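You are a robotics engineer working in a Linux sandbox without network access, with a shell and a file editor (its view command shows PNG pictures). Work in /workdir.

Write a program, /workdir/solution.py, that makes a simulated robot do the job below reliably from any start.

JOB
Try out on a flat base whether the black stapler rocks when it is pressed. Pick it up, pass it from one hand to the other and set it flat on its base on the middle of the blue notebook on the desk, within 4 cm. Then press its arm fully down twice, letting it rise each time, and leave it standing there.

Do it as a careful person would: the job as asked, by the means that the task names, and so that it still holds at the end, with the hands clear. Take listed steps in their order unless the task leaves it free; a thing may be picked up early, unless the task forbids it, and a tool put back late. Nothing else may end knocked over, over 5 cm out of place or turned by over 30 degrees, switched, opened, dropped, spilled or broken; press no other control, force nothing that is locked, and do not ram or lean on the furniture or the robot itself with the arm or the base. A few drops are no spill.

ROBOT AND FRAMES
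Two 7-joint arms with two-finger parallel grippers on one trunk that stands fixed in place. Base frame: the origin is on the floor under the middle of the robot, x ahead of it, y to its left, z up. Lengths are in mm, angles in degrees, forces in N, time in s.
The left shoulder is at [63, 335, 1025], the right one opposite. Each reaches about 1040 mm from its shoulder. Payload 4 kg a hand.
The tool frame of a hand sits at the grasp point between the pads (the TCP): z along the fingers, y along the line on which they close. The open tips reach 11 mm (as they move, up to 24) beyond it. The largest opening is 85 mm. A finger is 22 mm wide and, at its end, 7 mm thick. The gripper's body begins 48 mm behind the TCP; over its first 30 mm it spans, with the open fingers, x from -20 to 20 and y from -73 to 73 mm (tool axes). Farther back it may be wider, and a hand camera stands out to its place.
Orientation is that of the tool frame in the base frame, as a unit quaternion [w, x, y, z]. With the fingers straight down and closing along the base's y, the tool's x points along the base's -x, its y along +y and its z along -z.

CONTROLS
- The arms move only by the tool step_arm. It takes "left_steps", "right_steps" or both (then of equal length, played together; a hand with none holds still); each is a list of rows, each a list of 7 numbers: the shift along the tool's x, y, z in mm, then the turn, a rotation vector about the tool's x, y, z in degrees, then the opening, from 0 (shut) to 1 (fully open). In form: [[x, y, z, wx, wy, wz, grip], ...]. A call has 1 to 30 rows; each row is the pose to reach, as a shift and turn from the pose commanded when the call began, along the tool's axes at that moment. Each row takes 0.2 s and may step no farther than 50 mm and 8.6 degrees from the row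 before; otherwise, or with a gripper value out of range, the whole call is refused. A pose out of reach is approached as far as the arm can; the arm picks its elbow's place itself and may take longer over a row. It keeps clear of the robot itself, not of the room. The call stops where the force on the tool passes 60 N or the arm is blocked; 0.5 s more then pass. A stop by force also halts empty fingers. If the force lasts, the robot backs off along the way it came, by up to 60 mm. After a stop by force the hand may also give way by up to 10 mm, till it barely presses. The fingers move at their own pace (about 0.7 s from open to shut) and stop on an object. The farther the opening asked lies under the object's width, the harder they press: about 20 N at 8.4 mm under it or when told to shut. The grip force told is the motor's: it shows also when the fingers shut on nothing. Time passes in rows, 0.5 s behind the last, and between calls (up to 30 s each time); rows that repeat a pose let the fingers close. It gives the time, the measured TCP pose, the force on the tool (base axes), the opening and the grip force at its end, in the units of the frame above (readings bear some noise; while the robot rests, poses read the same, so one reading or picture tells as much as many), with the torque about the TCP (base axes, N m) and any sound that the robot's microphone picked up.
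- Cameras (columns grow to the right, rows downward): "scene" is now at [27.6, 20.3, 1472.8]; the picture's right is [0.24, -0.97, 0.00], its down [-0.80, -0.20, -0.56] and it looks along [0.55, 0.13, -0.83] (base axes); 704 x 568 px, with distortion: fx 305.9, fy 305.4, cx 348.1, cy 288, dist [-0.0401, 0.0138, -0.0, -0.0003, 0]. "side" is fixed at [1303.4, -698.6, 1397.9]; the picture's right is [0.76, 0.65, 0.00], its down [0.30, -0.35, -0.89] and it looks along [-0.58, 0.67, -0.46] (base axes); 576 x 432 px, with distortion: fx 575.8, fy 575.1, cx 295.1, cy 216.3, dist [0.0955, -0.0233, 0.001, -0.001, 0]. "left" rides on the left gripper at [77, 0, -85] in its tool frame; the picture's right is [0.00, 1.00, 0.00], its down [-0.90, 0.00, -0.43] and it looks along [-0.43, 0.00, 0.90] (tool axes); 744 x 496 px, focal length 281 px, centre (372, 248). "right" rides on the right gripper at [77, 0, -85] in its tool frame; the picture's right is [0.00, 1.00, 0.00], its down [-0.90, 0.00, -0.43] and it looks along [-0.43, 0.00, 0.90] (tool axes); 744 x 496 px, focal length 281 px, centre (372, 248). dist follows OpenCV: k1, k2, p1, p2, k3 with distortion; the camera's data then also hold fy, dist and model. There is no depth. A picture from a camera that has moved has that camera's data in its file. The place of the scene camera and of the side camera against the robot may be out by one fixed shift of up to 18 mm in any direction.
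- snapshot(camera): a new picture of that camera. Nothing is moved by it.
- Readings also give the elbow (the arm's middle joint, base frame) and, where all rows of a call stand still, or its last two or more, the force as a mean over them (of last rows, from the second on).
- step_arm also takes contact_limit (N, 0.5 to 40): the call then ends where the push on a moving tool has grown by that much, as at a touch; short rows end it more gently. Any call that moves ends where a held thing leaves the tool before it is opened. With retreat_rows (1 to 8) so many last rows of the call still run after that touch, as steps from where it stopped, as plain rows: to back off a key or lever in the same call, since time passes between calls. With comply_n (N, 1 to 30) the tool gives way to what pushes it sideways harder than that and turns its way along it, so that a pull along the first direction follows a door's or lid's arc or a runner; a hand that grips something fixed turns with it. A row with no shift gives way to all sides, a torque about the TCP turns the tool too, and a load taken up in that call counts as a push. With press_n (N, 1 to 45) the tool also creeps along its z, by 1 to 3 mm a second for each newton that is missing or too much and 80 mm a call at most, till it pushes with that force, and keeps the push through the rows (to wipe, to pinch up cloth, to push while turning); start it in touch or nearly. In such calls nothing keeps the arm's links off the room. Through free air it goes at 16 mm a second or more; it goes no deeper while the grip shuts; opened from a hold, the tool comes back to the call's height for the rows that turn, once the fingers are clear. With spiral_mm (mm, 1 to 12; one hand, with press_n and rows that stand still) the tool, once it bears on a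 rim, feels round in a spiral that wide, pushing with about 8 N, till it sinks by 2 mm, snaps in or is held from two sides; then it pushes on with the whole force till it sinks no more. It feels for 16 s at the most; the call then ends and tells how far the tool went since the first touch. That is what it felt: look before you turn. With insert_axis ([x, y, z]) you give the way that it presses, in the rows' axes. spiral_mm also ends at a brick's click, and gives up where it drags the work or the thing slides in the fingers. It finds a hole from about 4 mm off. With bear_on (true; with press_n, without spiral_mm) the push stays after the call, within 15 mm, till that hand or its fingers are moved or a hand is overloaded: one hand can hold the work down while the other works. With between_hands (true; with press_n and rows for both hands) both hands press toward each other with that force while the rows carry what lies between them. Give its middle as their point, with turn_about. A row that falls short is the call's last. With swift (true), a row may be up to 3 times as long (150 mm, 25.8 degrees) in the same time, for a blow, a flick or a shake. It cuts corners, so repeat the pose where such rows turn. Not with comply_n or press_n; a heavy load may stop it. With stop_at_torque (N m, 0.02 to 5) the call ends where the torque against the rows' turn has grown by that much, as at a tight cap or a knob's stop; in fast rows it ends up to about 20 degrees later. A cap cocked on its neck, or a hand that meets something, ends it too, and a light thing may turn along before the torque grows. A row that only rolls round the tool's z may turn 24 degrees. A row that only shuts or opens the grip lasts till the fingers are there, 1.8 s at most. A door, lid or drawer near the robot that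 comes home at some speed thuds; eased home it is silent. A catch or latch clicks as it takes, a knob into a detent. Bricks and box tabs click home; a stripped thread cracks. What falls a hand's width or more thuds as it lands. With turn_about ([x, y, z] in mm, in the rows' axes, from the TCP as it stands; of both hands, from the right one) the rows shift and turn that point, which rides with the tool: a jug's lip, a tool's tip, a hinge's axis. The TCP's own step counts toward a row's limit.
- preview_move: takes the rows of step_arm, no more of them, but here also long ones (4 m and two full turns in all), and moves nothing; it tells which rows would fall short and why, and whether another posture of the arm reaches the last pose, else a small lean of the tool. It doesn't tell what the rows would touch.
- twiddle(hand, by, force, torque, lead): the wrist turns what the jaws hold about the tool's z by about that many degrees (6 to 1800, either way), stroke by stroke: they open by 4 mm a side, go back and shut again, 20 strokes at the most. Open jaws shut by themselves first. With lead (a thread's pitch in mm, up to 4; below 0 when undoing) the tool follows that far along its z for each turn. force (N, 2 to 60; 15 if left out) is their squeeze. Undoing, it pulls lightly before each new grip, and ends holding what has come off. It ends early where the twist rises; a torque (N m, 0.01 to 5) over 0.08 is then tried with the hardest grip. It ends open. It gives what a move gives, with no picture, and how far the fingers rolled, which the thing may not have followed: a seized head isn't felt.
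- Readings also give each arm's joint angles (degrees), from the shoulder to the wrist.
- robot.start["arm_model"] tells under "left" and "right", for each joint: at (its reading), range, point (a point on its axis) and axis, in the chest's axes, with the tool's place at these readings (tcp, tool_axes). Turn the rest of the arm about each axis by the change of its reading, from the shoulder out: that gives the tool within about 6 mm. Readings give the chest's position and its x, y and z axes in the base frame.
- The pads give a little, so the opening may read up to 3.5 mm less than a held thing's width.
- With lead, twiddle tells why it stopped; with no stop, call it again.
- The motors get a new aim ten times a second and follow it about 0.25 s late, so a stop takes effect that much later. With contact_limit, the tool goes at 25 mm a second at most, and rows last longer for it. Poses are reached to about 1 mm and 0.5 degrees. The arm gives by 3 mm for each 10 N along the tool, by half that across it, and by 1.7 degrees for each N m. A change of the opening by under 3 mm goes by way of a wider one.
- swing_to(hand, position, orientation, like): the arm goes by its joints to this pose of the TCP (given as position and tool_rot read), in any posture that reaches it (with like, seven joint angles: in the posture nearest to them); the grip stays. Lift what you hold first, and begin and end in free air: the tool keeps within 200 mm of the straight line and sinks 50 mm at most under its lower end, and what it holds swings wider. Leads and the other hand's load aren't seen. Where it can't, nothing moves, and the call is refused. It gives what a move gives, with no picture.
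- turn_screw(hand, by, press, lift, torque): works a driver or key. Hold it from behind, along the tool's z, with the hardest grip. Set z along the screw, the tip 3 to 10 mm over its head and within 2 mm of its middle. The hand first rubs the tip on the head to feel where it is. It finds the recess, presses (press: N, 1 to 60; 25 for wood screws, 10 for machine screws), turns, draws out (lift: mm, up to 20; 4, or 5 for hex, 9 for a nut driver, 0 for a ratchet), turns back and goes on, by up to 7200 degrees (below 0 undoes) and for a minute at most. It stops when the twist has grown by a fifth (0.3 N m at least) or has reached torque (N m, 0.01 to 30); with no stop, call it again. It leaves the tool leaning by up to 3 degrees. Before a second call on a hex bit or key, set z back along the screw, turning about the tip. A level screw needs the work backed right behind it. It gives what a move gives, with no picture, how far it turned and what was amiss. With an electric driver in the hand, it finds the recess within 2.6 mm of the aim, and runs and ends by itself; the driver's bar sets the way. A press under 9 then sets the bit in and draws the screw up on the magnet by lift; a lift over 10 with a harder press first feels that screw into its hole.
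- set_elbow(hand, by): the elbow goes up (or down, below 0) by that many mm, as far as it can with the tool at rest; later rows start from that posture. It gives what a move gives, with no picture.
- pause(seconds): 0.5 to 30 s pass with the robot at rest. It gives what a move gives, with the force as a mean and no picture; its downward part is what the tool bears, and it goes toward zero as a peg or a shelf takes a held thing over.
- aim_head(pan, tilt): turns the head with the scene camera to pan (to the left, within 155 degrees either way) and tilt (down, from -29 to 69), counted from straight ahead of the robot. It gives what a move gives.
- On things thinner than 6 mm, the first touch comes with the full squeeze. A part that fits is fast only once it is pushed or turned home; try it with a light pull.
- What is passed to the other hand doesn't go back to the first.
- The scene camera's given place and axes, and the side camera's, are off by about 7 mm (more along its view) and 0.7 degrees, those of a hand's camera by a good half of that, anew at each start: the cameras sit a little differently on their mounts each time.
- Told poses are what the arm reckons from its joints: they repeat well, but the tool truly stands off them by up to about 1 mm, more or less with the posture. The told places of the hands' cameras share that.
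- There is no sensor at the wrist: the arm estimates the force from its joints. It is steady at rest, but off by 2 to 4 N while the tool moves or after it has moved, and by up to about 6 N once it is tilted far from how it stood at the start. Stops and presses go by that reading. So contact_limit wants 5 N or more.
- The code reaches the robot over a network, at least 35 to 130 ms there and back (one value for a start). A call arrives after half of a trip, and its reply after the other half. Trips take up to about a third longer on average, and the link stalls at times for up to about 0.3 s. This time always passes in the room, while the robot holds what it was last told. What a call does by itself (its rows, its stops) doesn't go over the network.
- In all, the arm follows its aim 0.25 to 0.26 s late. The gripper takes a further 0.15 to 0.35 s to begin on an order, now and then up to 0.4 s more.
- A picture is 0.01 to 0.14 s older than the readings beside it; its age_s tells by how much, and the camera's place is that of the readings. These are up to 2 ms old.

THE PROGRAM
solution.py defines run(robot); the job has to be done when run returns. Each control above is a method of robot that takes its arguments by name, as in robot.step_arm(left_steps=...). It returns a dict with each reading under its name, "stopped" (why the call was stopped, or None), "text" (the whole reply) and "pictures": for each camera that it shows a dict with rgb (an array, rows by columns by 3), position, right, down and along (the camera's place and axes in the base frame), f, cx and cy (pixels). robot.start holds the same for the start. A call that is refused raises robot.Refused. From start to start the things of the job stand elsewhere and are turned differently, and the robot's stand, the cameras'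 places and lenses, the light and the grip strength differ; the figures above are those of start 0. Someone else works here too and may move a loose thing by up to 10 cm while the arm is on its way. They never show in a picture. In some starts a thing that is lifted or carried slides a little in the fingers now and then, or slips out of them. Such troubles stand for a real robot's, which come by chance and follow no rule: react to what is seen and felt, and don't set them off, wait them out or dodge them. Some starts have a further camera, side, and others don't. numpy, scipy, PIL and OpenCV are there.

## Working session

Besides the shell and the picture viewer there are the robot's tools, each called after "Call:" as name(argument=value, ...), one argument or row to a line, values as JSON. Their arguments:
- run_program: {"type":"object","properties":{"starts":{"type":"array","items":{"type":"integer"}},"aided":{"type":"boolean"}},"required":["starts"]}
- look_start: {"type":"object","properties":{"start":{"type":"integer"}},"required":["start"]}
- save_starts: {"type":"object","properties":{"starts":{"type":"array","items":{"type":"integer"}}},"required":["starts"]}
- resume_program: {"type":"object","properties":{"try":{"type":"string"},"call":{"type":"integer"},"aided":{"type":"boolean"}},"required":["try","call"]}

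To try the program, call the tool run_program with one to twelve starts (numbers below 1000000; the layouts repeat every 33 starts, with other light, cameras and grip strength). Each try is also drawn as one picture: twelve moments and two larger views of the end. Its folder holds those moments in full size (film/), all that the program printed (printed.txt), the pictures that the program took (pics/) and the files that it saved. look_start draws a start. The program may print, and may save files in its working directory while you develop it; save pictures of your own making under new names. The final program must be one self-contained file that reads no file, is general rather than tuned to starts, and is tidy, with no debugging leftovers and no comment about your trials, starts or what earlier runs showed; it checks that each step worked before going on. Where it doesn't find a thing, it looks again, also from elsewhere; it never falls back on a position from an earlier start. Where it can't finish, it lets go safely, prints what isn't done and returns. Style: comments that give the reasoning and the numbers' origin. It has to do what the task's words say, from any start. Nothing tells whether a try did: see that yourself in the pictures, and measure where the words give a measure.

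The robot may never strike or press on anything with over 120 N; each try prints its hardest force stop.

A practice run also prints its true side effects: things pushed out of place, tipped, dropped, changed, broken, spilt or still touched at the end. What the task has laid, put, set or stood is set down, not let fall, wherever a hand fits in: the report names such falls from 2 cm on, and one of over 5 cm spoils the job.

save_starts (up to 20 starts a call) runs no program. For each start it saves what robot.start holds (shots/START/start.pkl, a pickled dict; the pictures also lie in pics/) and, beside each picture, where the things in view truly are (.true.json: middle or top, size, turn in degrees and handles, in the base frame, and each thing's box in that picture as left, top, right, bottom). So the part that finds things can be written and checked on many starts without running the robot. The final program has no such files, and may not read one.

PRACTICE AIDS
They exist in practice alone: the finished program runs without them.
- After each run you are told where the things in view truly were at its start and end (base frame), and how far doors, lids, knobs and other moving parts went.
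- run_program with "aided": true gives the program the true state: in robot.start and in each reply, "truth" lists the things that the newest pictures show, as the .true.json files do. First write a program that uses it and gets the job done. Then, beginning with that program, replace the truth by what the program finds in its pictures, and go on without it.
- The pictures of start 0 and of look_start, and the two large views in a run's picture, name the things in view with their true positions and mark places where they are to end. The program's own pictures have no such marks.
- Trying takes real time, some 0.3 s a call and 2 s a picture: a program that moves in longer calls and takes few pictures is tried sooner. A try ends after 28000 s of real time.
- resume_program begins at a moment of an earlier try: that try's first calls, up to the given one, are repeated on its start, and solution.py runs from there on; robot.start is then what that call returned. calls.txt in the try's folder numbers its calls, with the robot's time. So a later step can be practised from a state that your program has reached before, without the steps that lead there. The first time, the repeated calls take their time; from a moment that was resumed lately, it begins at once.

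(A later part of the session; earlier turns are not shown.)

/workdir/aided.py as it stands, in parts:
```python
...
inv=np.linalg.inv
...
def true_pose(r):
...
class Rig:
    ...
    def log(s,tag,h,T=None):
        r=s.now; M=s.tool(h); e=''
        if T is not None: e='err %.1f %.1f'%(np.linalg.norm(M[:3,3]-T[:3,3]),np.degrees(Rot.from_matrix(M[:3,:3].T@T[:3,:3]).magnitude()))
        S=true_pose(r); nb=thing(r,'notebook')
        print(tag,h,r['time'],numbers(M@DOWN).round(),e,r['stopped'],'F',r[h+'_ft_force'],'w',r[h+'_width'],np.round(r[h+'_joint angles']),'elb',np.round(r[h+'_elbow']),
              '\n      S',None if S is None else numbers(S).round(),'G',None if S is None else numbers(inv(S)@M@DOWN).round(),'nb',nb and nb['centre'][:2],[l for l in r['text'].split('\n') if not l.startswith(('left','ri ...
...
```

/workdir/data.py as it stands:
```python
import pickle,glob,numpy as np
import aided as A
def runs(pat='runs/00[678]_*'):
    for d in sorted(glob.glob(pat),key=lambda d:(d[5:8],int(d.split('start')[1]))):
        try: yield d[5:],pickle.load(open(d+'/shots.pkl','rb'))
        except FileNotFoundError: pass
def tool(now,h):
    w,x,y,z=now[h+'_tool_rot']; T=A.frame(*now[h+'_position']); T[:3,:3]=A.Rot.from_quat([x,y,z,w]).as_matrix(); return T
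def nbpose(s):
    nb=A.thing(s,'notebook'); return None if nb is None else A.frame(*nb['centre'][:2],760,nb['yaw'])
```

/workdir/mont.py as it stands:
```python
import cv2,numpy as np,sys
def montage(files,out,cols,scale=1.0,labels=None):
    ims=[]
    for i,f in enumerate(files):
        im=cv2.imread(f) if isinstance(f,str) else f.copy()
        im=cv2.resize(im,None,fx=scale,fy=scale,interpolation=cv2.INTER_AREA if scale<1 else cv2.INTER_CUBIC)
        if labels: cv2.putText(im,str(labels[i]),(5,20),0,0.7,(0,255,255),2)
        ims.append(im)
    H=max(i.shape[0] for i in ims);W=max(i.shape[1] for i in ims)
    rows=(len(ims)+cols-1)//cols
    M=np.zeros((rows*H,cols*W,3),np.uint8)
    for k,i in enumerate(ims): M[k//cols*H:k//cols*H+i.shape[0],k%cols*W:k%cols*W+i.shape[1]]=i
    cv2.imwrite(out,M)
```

```bash
cd /workdir
cat > a4.py <<'E'
from data import *
from mont import *
def proj(p,P):
    d=P-p['position']; z=d@p['along']; return np.stack([p['cx']+p['f']*(d@p['right'])/z,p['cy']+p['f']*(d@p['down'])/z],-1)
ims=[];lab=[];im2=[];l2=[]
for n,sh in runs():
    s=sh[1]; S=A.true_pose(s)
    for h in('left','right'):
        p=s['pics'][h]; u=proj(p,S[:3,3]+[0,0,25])
        ims.append(cv2.getRectSubPix(p['rgb'][...,::-1].copy(),(120,110),tuple(map(float,u)))); lab.append(n[9:])
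    if n[9:] in('8','11'):
        for tag,h in(('hover','left'),('lifted','left'),('offer','right'),('over','right'),('placed','right'),('ready','right')):
            s=[s for s in sh if s['tag']==tag][-1]; im2.append(s['pics'][h]['rgb'][...,::-1]); l2.append(tag+h[0])
montage(ims,'viz/m.png',9,1.6,lab); montage(im2,'viz/m2.png',3,0.7,l2)
E
python3 a4.py
```

```text
(no output)
```

View /workdir/viz/m.png

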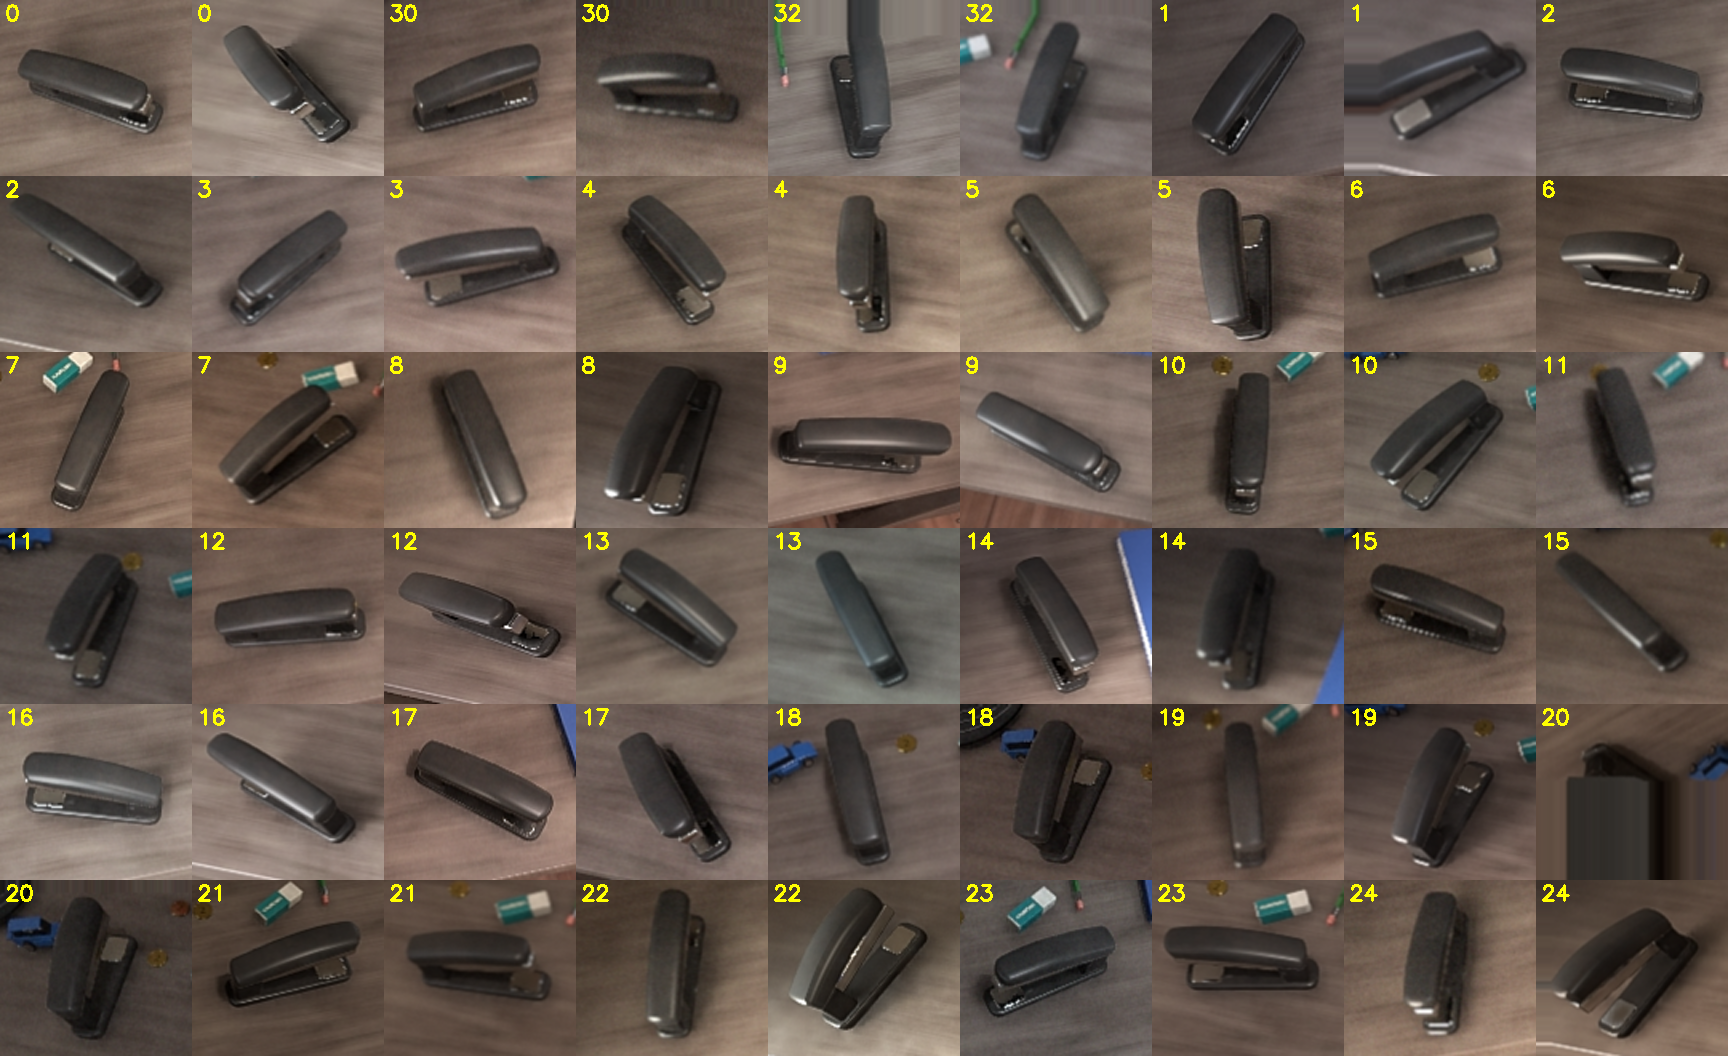

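View /workdir/viz/m2.png

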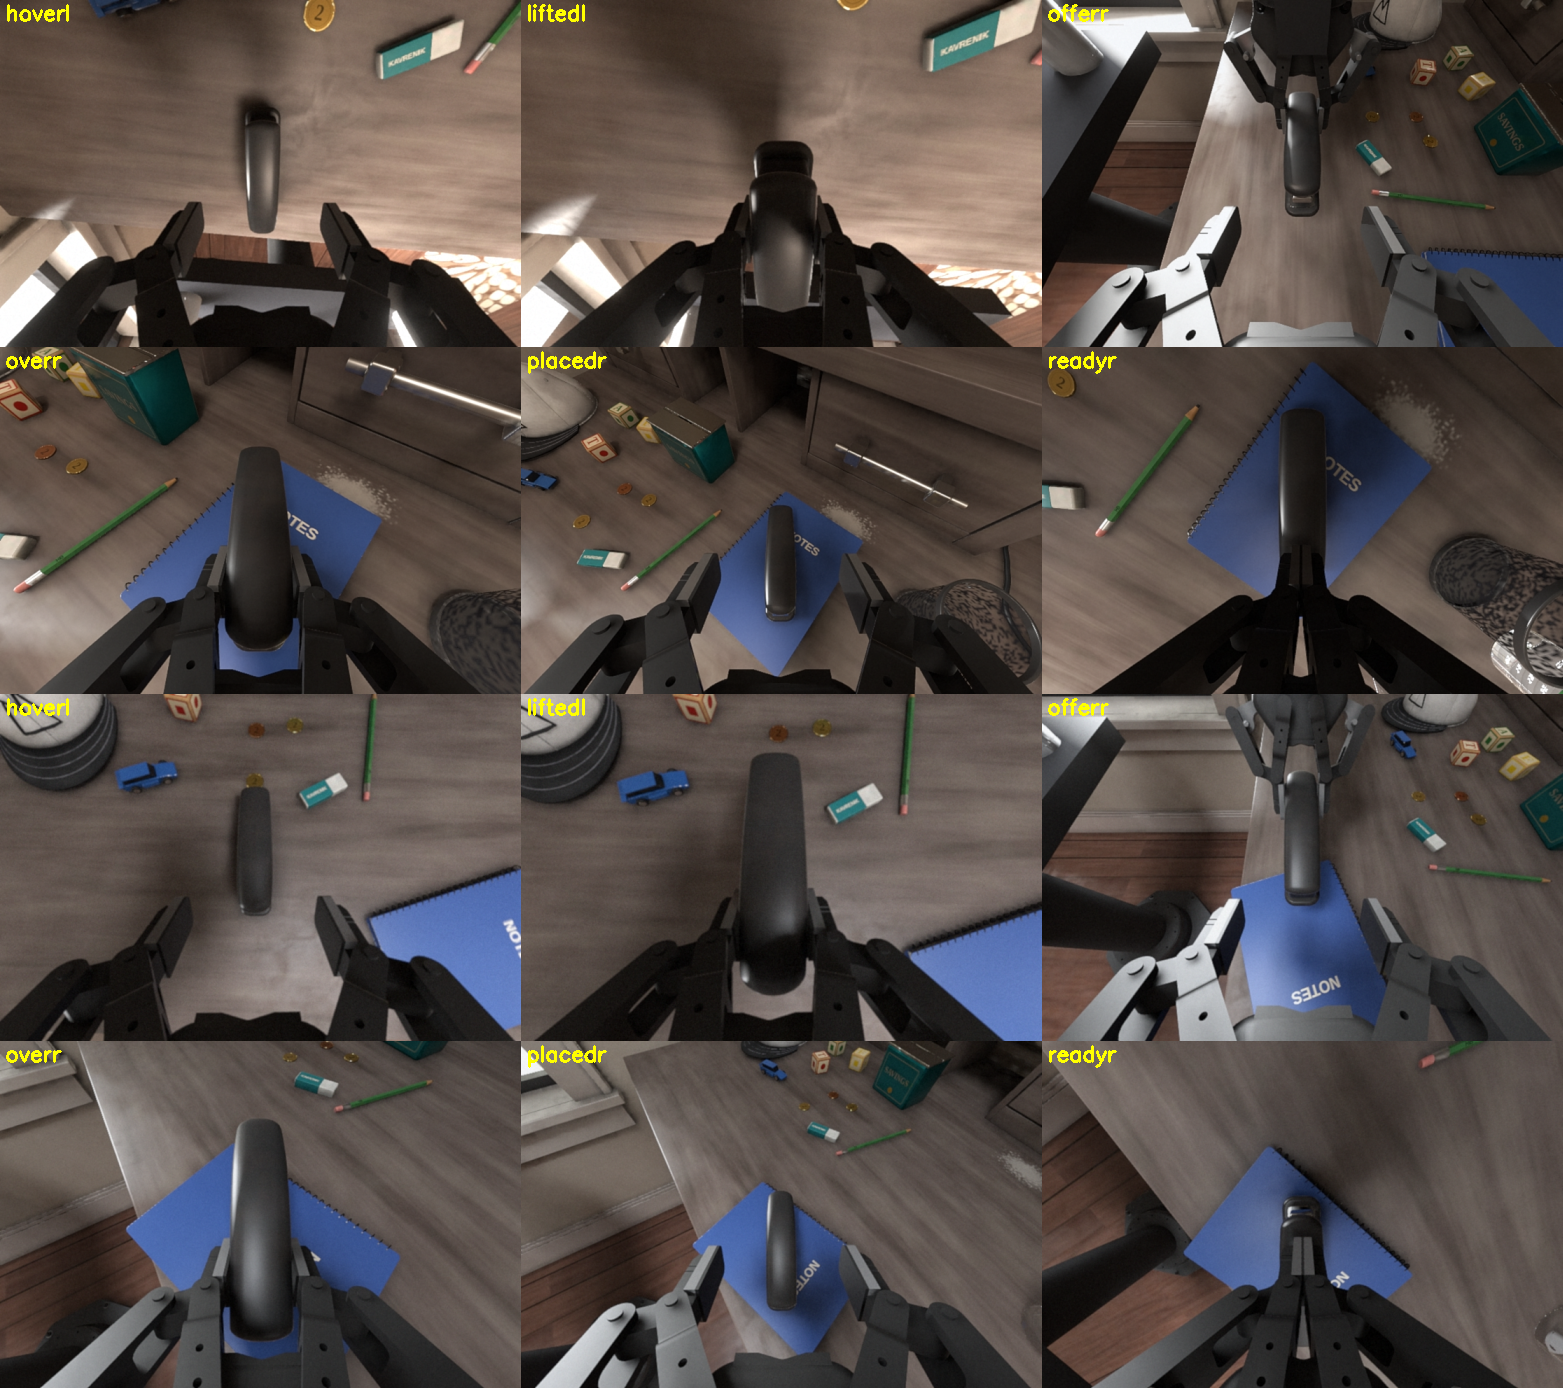

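```bash
cd /workdir; mkdir -p src; cat > src/10_geometry.py <<'E'
import itertools

import cv2
import numpy as np
from numpy.linalg import inv, norm
from scipy.spatial.transform import Rotation

SIDE = {"left": 1, "right": -1}
OTHER = {"left": "right", "right": "left"}


# ------------------------------------------------------------------- geometry

def frame(x=0, y=0, z=0, heading=0, roll=0, pitch=0):
    """A 4x4 pose, turned about z, x and y in that order. Arrays give a stack."""
    v = np.stack(np.broadcast_arrays(x, y, z, heading, roll, pitch), -1).astype(float)
    turn = Rotation.from_euler("ZXY", v[..., 3:].reshape(-1, 3), degrees=True)
    pose = np.zeros(v.shape[:-1] + (4, 4))
    pose[..., :3, :3] = turn.as_matrix().reshape(v.shape[:-1] + (3, 3))
    pose[..., :3, 3] = v[..., :3]
    pose[..., 3, 3] = 1
    return pose


def numbers(pose):
    """The six numbers that frame() makes this pose from."""
    return np.r_[pose[:3, 3], Rotation.from_matrix(pose[:3, :3]).as_euler("ZXY", degrees=True)]


def step_between(start, end):
    """Shift and rotation vector from one pose to another, in the axes of the first."""
    step = inv(start) @ end
    return np.r_[step[:3, 3], Rotation.from_matrix(step[:3, :3]).as_rotvec(degrees=True)]


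def near(a, b, mm, degrees):
    step = step_between(a, b)
    return norm(step[:3]) < mm and norm(step[3:]) < degrees


def placed(pose, points):
    return np.asarray(points) @ pose[:3, :3].T + pose[:3, 3]


def raised(pose, mm):
    return frame(z=mm) @ pose


def backed(tool, mm):
    return tool @ frame(z=-mm)


def tilt(pose):
    return np.degrees(np.arccos(np.clip(pose[..., 2, 2], -1, 1)))


def unit(v):
    return v / norm(v, axis=-1, keepdims=True)


def over(value, limit):
    return np.maximum(value - limit, 0)


def grid(*axes):
    return [a.ravel() for a in np.meshgrid(*axes, indexing="ij")]
E
cat > src/20_shapes.py <<'E'


def box(xs, ys, zs):
    return np.array(list(itertools.product(xs, ys, zs)), float)


def loft(sections, roundness=0.6):
    """A rounded bar along x from sections (x, half width, bottom, top)."""
    angle = np.radians(np.arange(0, 360, 15))
    c, s = (np.sign(v) * np.abs(v) ** roundness for v in (np.cos(angle), np.sin(angle)))
    return np.vstack([np.c_[x + 0 * c, half * c, (top + low + (top - low) * s) / 2]
                      for x, half, low, top in sections])

CAP_SECTIONS = [(-70,4,46,50),(-66,11,43,53.5),(-60,15.5,42,55.5),(-35,17.5,39,57.5),(0,17.5,35,55),(35,16.5,31,48),(66,14.5,27,39.5),(72,8,29,35)]
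BASE_SECTIONS = [(-75,9,2,6),(-72,16,0,8),(-64,19,0,8),(64,19,0,8),(72,16,0,8),(75,9,2,6)]
STAPLER = [loft(BASE_SECTIONS), box((39, 69), (-15, 15), (8, 32)), loft(CAP_SECTIONS)]
MAGAZINE = np.vstack([box([-68], (-10, 10), (30, 42)), box([45], (-10, 10), (18, 30))])
NOTEBOOK = [box((-75, 75), (-105, 105), (12.9, 13))]
DESK = 760.0


def tip_reach(width):
    return np.interp(width, (0, 34, 60, 85), (24, 22.5, 18.5, 11))


def pads(width):
    tip = tip_reach(width)
    return [box((-11, 11), (s * width / 2, s * (width / 2 + 7)), (tip - 37.5, tip)) for s in (-1, 1)]


def hand_parts(width):
    tip, half = tip_reach(width), width / 2
    parts = [box((-20, 20), (-42, 42), (-95, -48)),      # palm
             box((-39, 39), (-39, 39), (-350, -92)),     # body and wrist
             box((38, 102), (-15, 15), (-120, -78)),     # camera on its bracket
             box((36, 88), (-43, 43), (-158, -133)),     # housing behind the camera
             box((-56, -33), (-15, 15), (-115, -76))]    # box opposite the camera
    for s in (-1, 1):
        parts.append(box((-11, 11), (s * half, s * (half + 14)), (tip - 40, tip)))
        parts.append(np.vstack([box((-17, 17), (s * half, s * (half + 30)), [tip - 38]),
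                                box((-20, 20), (s * 5, s * 70), (-85, -62))]))
    return parts
E
cat > src/30_vision.py <<'E'


def edge_field(rgb, blur):
    r, g, b = np.moveaxis(np.log(cv2.GaussianBlur(rgb.astype(np.float32), (0, 0), blur) + 12), 2, 0)
    field = 0
    for channel in (g, 1.5 * (r - b)):
        down, right = np.gradient(channel)
        field = field + (right + 1j * down) ** 2
    size = 2 * round(2 * blur) + 1
    return field / (cv2.dilate(np.abs(field), np.ones((size, size))) + (0.03 / blur) ** 2)


class View:
    def __init__(self, picture, mount, robot_parts):
        self.pose = frame(*picture["position"])
        self.pose[:3, :3] = np.c_[picture["right"], picture["down"], picture["along"]]
        self.pose = self.pose @ mount
        self.rgb, self.f = picture["rgb"], picture["f"]
        self.centre = picture["cx"] + 1j * picture["cy"]
        self.edges, self.soft_edges = edge_field(self.rgb, 1.0), edge_field(self.rgb, 2.5)
        self.hidden = self.cover(robot_parts, 5)

    def project(self, points):
        p = (points - self.pose[:3, 3]) @ self.pose[:3, :3]
        return self.centre + self.f * (p[..., 0] + 1j * p[..., 1]) / np.maximum(p[..., 2], 5)

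    def cover(self, parts, margin=0):
        mask = np.zeros(self.rgb.shape[:2], np.uint8)
        for part in parts:
            if ((part - self.pose[:3, 3]) @ self.pose[:3, 2]).mean() > 25:
                at = self.project(part)
                cv2.fillConvexPoly(mask, cv2.convexHull(np.c_[at.real, at.imag].round().astype(np.int32)), 1)
        mask[[0, -1]] = mask[:, [0, -1]] = 1
        return cv2.dilate(mask, np.ones((2 * margin + 1,) * 2)) > 0

    def outline(self, parts, veils=()):
        points, normals = [], []
        for part in parts:
            at = self.project(part)
            ring = cv2.convexHull(np.c_[at.real, at.imag].astype(np.float32), returnPoints=False).ravel()
            ring = np.r_[ring, ring[0]]
            sides = np.diff(at[ring])
            run = np.r_[0, np.cumsum(np.abs(sides))]
            index = np.interp(np.arange(1, run[-1], max(3, run[-1] / 120)), run, np.arange(len(ring)))
            k, share = index.astype(int), index[:, None] % 1
            points.append(part[ring[k]] * (1 - share) + part[ring[k + 1]] * share)
            normals.append(-1j * sides[k] / np.abs(sides[k]))
        points, normals = np.vstack(points), np.concatenate(normals)
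        outside = self.project(points) + 2 * normals
        keep = ~(pixels(self.cover([*parts, *veils]), outside) | pixels(self.hidden, outside))
        return points[keep], normals[keep]


def pixels(image, at):
    return image[np.clip(at.imag + 0.5, 0, image.shape[0] - 1).astype(int),
                 np.clip(at.real + 0.5, 0, image.shape[1] - 1).astype(int)]


def agreement(field, at, normals):
    return (pixels(field, at) * normals.conj() ** 2).real


def fit(views, parts, veils, guess, doubt, reaches=(8, 6, 4, 3, 2, 2, 1.5, 1.5)):
    pose = guess
    nudges = frame(*np.eye(6))
    for reach in reaches:
        rows, rights, found = [np.diag(1 / np.array(doubt, float))], [step_between(pose, guess) / doubt], []
        for view in views:
            points, normals = view.outline(*([placed(pose, p) for p in group] for group in (parts, veils)))
            at = view.project(points)
            offsets = np.arange(-np.ceil(2.5 * reach), np.ceil(2.5 * reach) + 1)
            match = over(agreement(view.edges, at[:, None] + normals[:, None] * offsets, normals[:, None]), 0)
            belief = match ** 2 * np.exp(-0.5 * (offsets / reach) ** 2)
            belief *= np.abs(offsets - offsets[belief.argmax(1), None]) <= 1
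            shift = belief @ offsets / (belief.sum(1) + 1e-9)
            weight = np.sqrt(belief.max(1)) / (1.5 * reach)
            own = placed(inv(pose), points)
            slope = np.stack([((view.project(placed(pose @ n, own)) - at) / normals).real for n in nudges], 1)
            rows.append(slope * weight[:, None])
            rights.append(shift * weight)
            found.append(np.sqrt(belief.max(1)))
        pose = pose @ frame(*np.linalg.lstsq(np.vstack(rows), np.concatenate(rights), rcond=None)[0])
    found = np.concatenate(found)
    return found.sum() / (len(found) + 20), pose
E
cat src/[123]0_*.py > vis.py
cat > cal1.py <<'E'
from data import *
from vis import *
from mont import *
np.set_printoptions(suppress=True,linewidth=160)
ims=[]
for n,sh in runs():
    if n[9:] not in('0','8','14','30'): continue
    for h in('left','right'):
        s=sh[1]; T=tool(s['now'],h); v=View(s['pics'][h],np.eye(4),[])
        P=pads(85.2); best=max((fit([v],P,[],T@frame(x,y,z),[4,4,4,.1,.1,.1]) for x,y,z in itertools.product((-3,3),repeat=3)),key=lambda t:t[0])
        print(n,h,round(best[0],2),step_between(T,best[1]).round(1))
        im=cv2.resize((255*(v.rgb[...,::-1]/255)**.6).astype(np.uint8),None,fx=3,fy=3,interpolation=cv2.INTER_CUBIC)
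        for u in v.project(v.outline([placed(best[1],p) for p in P])[0]): cv2.circle(im,(int(u.real*3+1.5),int(u.imag*3+1.5)),1,(0,255,0),-1)
        ims.append(np.hstack([im[810:1320,510:840],im[810:1320,1390:1720]]))
montage(ims[:6],'viz/m.png',3,0.9)
E
python3 cal1.py
```

```text
006_start0 left 0.48 [-0.8 -3.6  3.8 -0.1  0.1  0. ]
006_start0 right 0.56 [ 2.5 -0.7 -1.6 -0.2 -0.   0.3]
006_start30 left 0.49 [-4.3 -0.8  0.8 -0.2  0.1  0.1]
006_start30 right 0.52 [ 0.1 -4.4  6.9 -0.2  0.3 -0.2]
007_start8 left 0.46 [ 0.1  0.2  5.1  0.3 -0.2 -0.1]
007_start8 right 0.53 [-0.6 -0.6 -1.  -0.2  0.3 -0. ]
008_start14 left 0.52 [-2.3 -1.6  3.1  0.2 -0.2 -0.1]
008_start14 right 0.53 [-2.6 -5.3 -2.3 -0.5  0.7 -0.2]
```

View /workdir/viz/m.png

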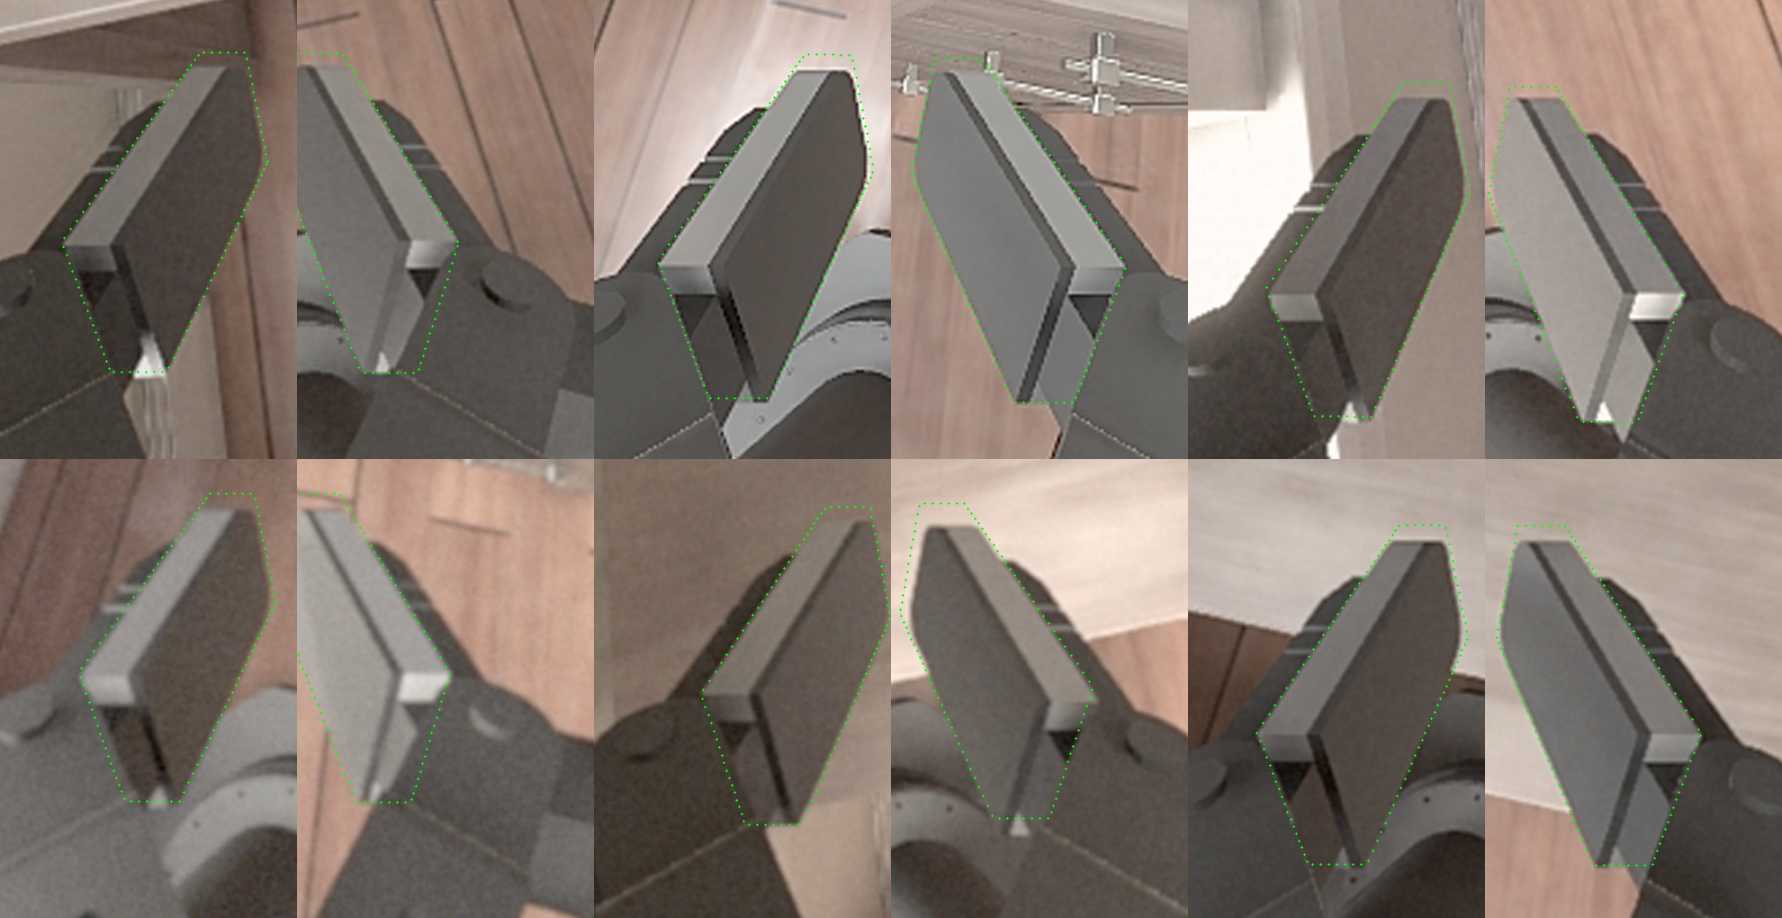

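```bash
cd /workdir && ls && cat aided.py
```

```text
a1.py
a2.py
a3.py
a4.py
aided.py
cal1.py
data.py
ex1.py
ex2.py
ex3.py
lib0.py
mont.py
pics
runs
shots
solution.py
sq.sh
src
start0
summ.py
vis.py
viz
import pickle, itertools
import numpy as np, cv2
from scipy.spatial.transform import Rotation as Rot

DESK=760.0
SIDE={'left':1,'right':-1}
OTHER={'left':'right','right':'left'}
def unit(v):
    v=np.asarray(v,float); return v/np.linalg.norm(v,axis=-1,keepdims=True)
def frame(x=0,y=0,z=0,heading=0,roll=0,pitch=0):
    v=np.stack(np.broadcast_arrays(x,y,z,heading,roll,pitch),-1).astype(float)
    T=np.zeros(v.shape[:-1]+(4,4)); T[...,3,3]=1; T[...,:3,3]=v[...,:3]
    T[...,:3,:3]=Rot.from_euler('ZXY',v[...,3:].reshape(-1,3),degrees=True).as_matrix().reshape(v.shape[:-1]+(3,3))
    return T
def numbers(T): return np.r_[T[:3,3],Rot.from_matrix(T[:3,:3]).as_euler('ZXY',degrees=True)]
inv=np.linalg.inv
DOWN=np.diag([1.,-1,-1,1])
def grid(*axes): return [a.ravel() for a in np.meshgrid(*axes,indexing='ij')]
def wrap(a): return (a+180)%360-180
def over(v,lim): return np.maximum(v-lim,0)
def back(T,d): return T@frame(z=-d)
def raised(T,d): return frame(z=d)@T
def thing(r,n): return next((t for t in r.get('truth',[]) if t['name']==n),None)
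def true_pose(r):
    st=thing(r,'stapler'); a=thing(r,'stapler arm')
    if st is None: return None
    T=frame(heading=st['yaw'])
    if st['tilt']!=0 and a is not None:
        y=-unit(a['axis']); d=np.array(a['pivot'])-a['handles'][0]; d=unit(d-y*(d@y))
        x=Rot.from_rotvec(y*-(np.arctan2(32,99)-np.radians(a['now']))).apply(d); T[:3,:3]=np.array([x,y,np.cross(x,y)]).T
    T[:3,3]=np.array(st['centre'])-T[:3,2]*16
    return T
def cap_mid(x): return np.interp(x,[-50,-25,35,55],[46,46,38,33])
def grasp(x,lean,outside=False,roll=0):
    heading=np.where((np.asarray(x)>0)!=outside,180,0)
    return frame(x,0,cap_mid(x),heading,roll,np.where(outside,lean,-lean))@DOWN

class Rig:
    def __init__(s,robot):
        s.robot=robot; s.now=robot.start; s.opening={'left':85,'right':85}; s.shots=[]; s.prev={}
        m=robot.start['arm_model']; c=np.array(robot.start['chest position'])
        s.shoulder={h:c+[*m[h]['point'][0][:2],m[h]['point'][1][2]] for h in SIDE}
    def tool(s,h):
        w,x,y,z=s.now[h+'_tool_rot']; T=frame(*s.now[h+'_position']); T[:3,:3]=Rot.from_quat([x,y,z,w]).as_matrix(); return T
    def width(s,h): return s.now[h+'_width']
    def log(s,tag,h,T=None):
        r=s.now; M=s.tool(h); e=''
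        if T is not None: e='err %.1f %.1f'%(np.linalg.norm(M[:3,3]-T[:3,3]),np.degrees(Rot.from_matrix(M[:3,:3].T@T[:3,:3]).magnitude()))
        S=true_pose(r); nb=thing(r,'notebook')
        print(tag,h,r['time'],numbers(M@DOWN).round(),e,r['stopped'],'F',r[h+'_ft_force'],'w',r[h+'_width'],np.round(r[h+'_joint angles']),'elb',np.round(r[h+'_elbow']),
              '\n      S',None if S is None else numbers(S).round(),'G',None if S is None else numbers(inv(S)@M@DOWN).round(),'nb',nb and nb['centre'][:2],[l for l in r['text'].split('\n') if not l.startswith(('left','right','chest','head','time'))])
    def play(s,h,poses,**kw):
        D=inv(s.tool(h))@poses
        rows=np.c_[D[:,:3,3],Rot.from_matrix(D[:,:3,:3]).as_rotvec(degrees=True),np.full(len(D),s.opening[h]/85)]
        s.now=s.robot.step_arm(**{h+'_steps':rows.tolist()},**kw); s.log('play',h,poses[-1]); return s.now['stopped']
    def move(s,h,T,mm=30,deg=6.5,**kw):
        a,b=numbers(s.tool(h)@DOWN),numbers(T@DOWN)
        n=int(max(np.linalg.norm((b-a)[:3])/mm,np.linalg.norm((b-a)[3:])/deg))+1
        P=frame(*np.linspace(a,b,n+1)[1:].T)@DOWN
        for part in np.array_split(P,(n+17)//18 if np.linalg.norm((b-a)[3:])>30 else (n+29)//30):
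            if s.play(h,part,**kw): return False
        return True
    def grip(s,h,w):
        s.opening[h]=w; s.play(h,s.tool(h)[None])
    def swing(s,h,T):
        x,y,z,w=Rot.from_matrix(T[:3,:3]).as_quat()
        s.now=s.robot.swing_to(hand=h,position=T[:3,3].tolist(),orientation=[w,x,y,z],like=[0,10,0,100,0,45,0]); s.log('swing',h,T)
    def look(s,tag):
        pics={}
        for h in SIDE:
            r=s.robot.snapshot(camera=h); pics[h]=r['pictures'][h]
        s.shots.append(dict(tag=tag,pics=pics,truth=r['truth'],now={k:v for k,v in s.now.items() if k!='pictures'}))
        S=true_pose(r); nb=thing(r,'notebook')
        print('LOOK',tag,None if S is None else numbers(S).round(),nb and nb['centre'])
        if nb: s.nb=frame(*nb['centre'][:2],DESK,nb['yaw'])
        return S
    def strain(s,h,T):
        z=T[...,:3,2]; d=T[...,:3,3]-309.5*z-s.shoulder[h]; D=np.linalg.norm(d,axis=-1)
        spin=wrap(np.degrees(np.arctan2(T[...,0,1],-T[...,1,1])-np.arctan2(d[...,1],d[...,0])))
        u=unit(d); side=unit(np.cross([0,0,1],u)); dn=np.cross(side,u)
        g=np.arccos(np.clip((D*D+314.3**2-420.8**2)/(2*D*314.3),-1,1))[...,None]
        bend=(z*(dn*np.cos(g)-u*np.sin(g))).sum(-1)+0.6*np.abs((z*side).sum(-1))
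        return (over(D,695)/10)**2+over(D,726)*20+(over(np.abs(spin),110)/12)**2+(over(SIDE[h]*d[...,1],40)/40)**2+(over(-bend,-0.3)/0.1)**2

def lookout(h): return frame(470,SIDE[h]*260,DESK+340,-SIDE[h]*12,0,-38)@DOWN
def plan_grasp(rig,h,S,passing):
    x,lean,roll=grid([-36,36],[-12,30,35,40,45,50,55,60],np.arange(-45,46,5))
    G=grasp(x,np.abs(lean),lean<0,roll); T=S@G
    toward=np.sign(x)*S[1,0]*SIDE[h]
    cost=rig.strain(h,T)+rig.strain(h,back(T,60))+(roll/8)**2*np.where(x>0,1.5,1)+((lean-40)/20)**2*(lean>0)+1.0*(lean<0)+passing*2*(1-toward)
    k=cost.argmin(); print('PLAN grasp',x[k],lean[k],roll[k],cost[k].round(1)); return G[k]
def pick(rig,h,S,passing):
    for _ in range(4):
        G=plan_grasp(rig,h,S,passing); rig.opening[h]=75
        rig.move(h,raised(back(S@G,60),40))
        S2=rig.look('hover')
        if np.linalg.norm((S2-S)[:3,3])>15: S=S2; continue
        S=S2
        rig.move(h,back(S@G,55),15)
        ok=rig.move(h,S@G,5,contact_limit=8)
        S2=rig.look('at')
        if not ok or np.linalg.norm((S2-S)[:3,3])>8:
            rig.move(h,back(rig.tool(h),70)); rig.move(h,raised(rig.tool(h),40)); S=S2; continue
        rig.grip(h,0)
        rig.move(h,raised(rig.tool(h),65),10)
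        return
def holds(rig,h): return 25<rig.width(h)<48 and rig.opening[h]==0
def hand_over(rig,g,front):
    t=OTHER[g]
    S=rig.look('lifted'); GA=inv(S)@rig.tool(g)
    def taking(GA): return grasp(-np.sign(GA[0,3])*np.clip(76-abs(GA[0,3]),32,55),52)
    GB=taking(GA)
    x,y,az,roll=grid(front+np.array([40,70,100]),np.arange(-200,201,25),np.arange(-30,31,10),np.arange(-45,46,5))
    H=frame(x,y,DESK+65+40,np.sign(GA[0,3])*SIDE[g]*90+az,roll)@frame(z=-40)
    cost=rig.strain(g,H@GA)+rig.strain(g,back(H@GA,60))+rig.strain(t,H@GB)+rig.strain(t,back(H@GB,80))+(roll/10)**2+(az/25)**2+(y/150)**2+((x-front-100)/40)**2
    k=cost.argmin(); print('PLAN handover',x[k],y[k],az[k],roll[k],cost[k].round(1)); H=H[k]
    rig.move(g,H@GA,20,5)
    if not holds(rig,g): return False
    rig.opening[t]=75
    rig.move(t,back(H@GB,90))
    S=rig.look('offer'); GB=taking(inv(S)@rig.tool(g))
    if not holds(rig,g): return False
    rig.move(t,back(S@GB,70))
    rig.move(t,S@GB,5,contact_limit=8)
    rig.look('both')
    rig.grip(t,0)
    if not holds(rig,t): return False
    rig.grip(g,75)
    rig.move(g,back(rig.tool(g),70),15)
    rig.look('passed')
    rig.move(g,lookout(g))
    return True
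def place(rig,h):
    S=rig.look('carry'); G=inv(S)@rig.tool(h)
    az=np.arange(-180,180,5); P=frame(*rig.nb[:2,3],DESK+13,az); T=P@G
    heading=np.degrees(np.arctan2(T[:,0,1],-T[:,1,1]))
    cost=rig.strain(h,T)+((heading+SIDE[h]*60)/20)**2+(over((back(T,310))[:,0,3],rig.front+80)/20)**2; k=cost.argmin(); print('PLAN place',heading[k],cost[k]); az=az[k]
    for z in (50,20):
        rig.move(h,frame(*rig.nb[:2,3],DESK+13+z,az)@G,20,5)
        if not holds(rig,h): return False
        S=rig.look('over'); G=inv(S)@rig.tool(h)
    rig.move(h,frame(*rig.nb[:2,3],DESK+13+12,az)@G,10,3)
    rig.move(h,frame(*rig.nb[:2,3],DESK+13-6,az)@G,1.5,contact_limit=6)
    print('ARM',thing(rig.now,'stapler arm')['now'])
    rig.grip(h,75)
    rig.move(h,raised(back(rig.tool(h),20),60),15)
    return True
def press(rig,h):
    rig.move(h,raised(rig.tool(h),50))
    S=rig.look('placed')
    rig.opening[h]=0
    hd=numbers(rig.tool(h)@DOWN)[3]; sh=numbers(S)[3]
    lean=np.arange(10,56,5)
    T=S@frame(-42,0,57,0 if abs(wrap(hd-sh))<90 else 180,0,-lean)@DOWN@frame(11,0,-24)
    k=(rig.strain(h,T)+(lean/30)**2).argmin(); T=T[k]; print('PLAN press',lean[k])
    way=S[:3,:3]@unit([-0.2,0,-1])
    rig.move(h,raised(T,50))
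    for n in range(2):
        rig.move(h,frame(*(-12*way))@T,10)
        if n==0: rig.look('ready')
        rig.move(h,frame(*(25*way))@T,2.5); rig.now=rig.robot.pause(seconds=0.6)
        print('PRESS depth',(rig.tool(h)-T)[:3,3]@way,thing(rig.now,'stapler arm')['now'],rig.now[h+'_ft_force'])
        if n==0: rig.look('pressed')
        rig.move(h,frame(*(-25*way))@T,5)
    rig.move(h,raised(T,80)); rig.opening[h]=85
    rig.move(h,lookout(h)); rig.look('end')
def job(rig):
    for h in SIDE: rig.swing(h,lookout(h))
    S=rig.look('survey')
    front=min((S@[75,0,0,1])[0],(S@[-75,0,0,1])[0],*[(rig.nb@[a*77,b*105,0,1])[0] for a in(-1,1) for b in (-1,1)])
    h='left'; passed=False; rig.front=front
    for _ in range(7):
        if S is None or S[2,2]<0.9: print('NOT UPRIGHT'); return
        pick(rig,h,S,not passed)
        if holds(rig,h) and not passed and hand_over(rig,h,front): h=OTHER[h]; passed=True
        if holds(rig,h) and passed and place(rig,h):
            press(rig,h); return
        print('LOST'); rig.look('lost')
        for k in ('right','left'):
            rig.opening[k]=85; rig.move(k,raised(rig.tool(k),30)); rig.move(k,lookout(k))
        S=rig.look('survey')
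def run(robot):
    np.set_printoptions(suppress=True,linewidth=200)
    rig=Rig(robot)
    rig.shots.append(dict(tag='start',pics={h:robot.start['pictures'][h] for h in SIDE},truth=robot.start['truth'],now={k:v for k,v in robot.start.items() if k!='pictures'}))
    try: job(rig)
    finally:
        pickle.dump(rig.shots,open('shots.pkl','wb')); print(' '*2500)
```

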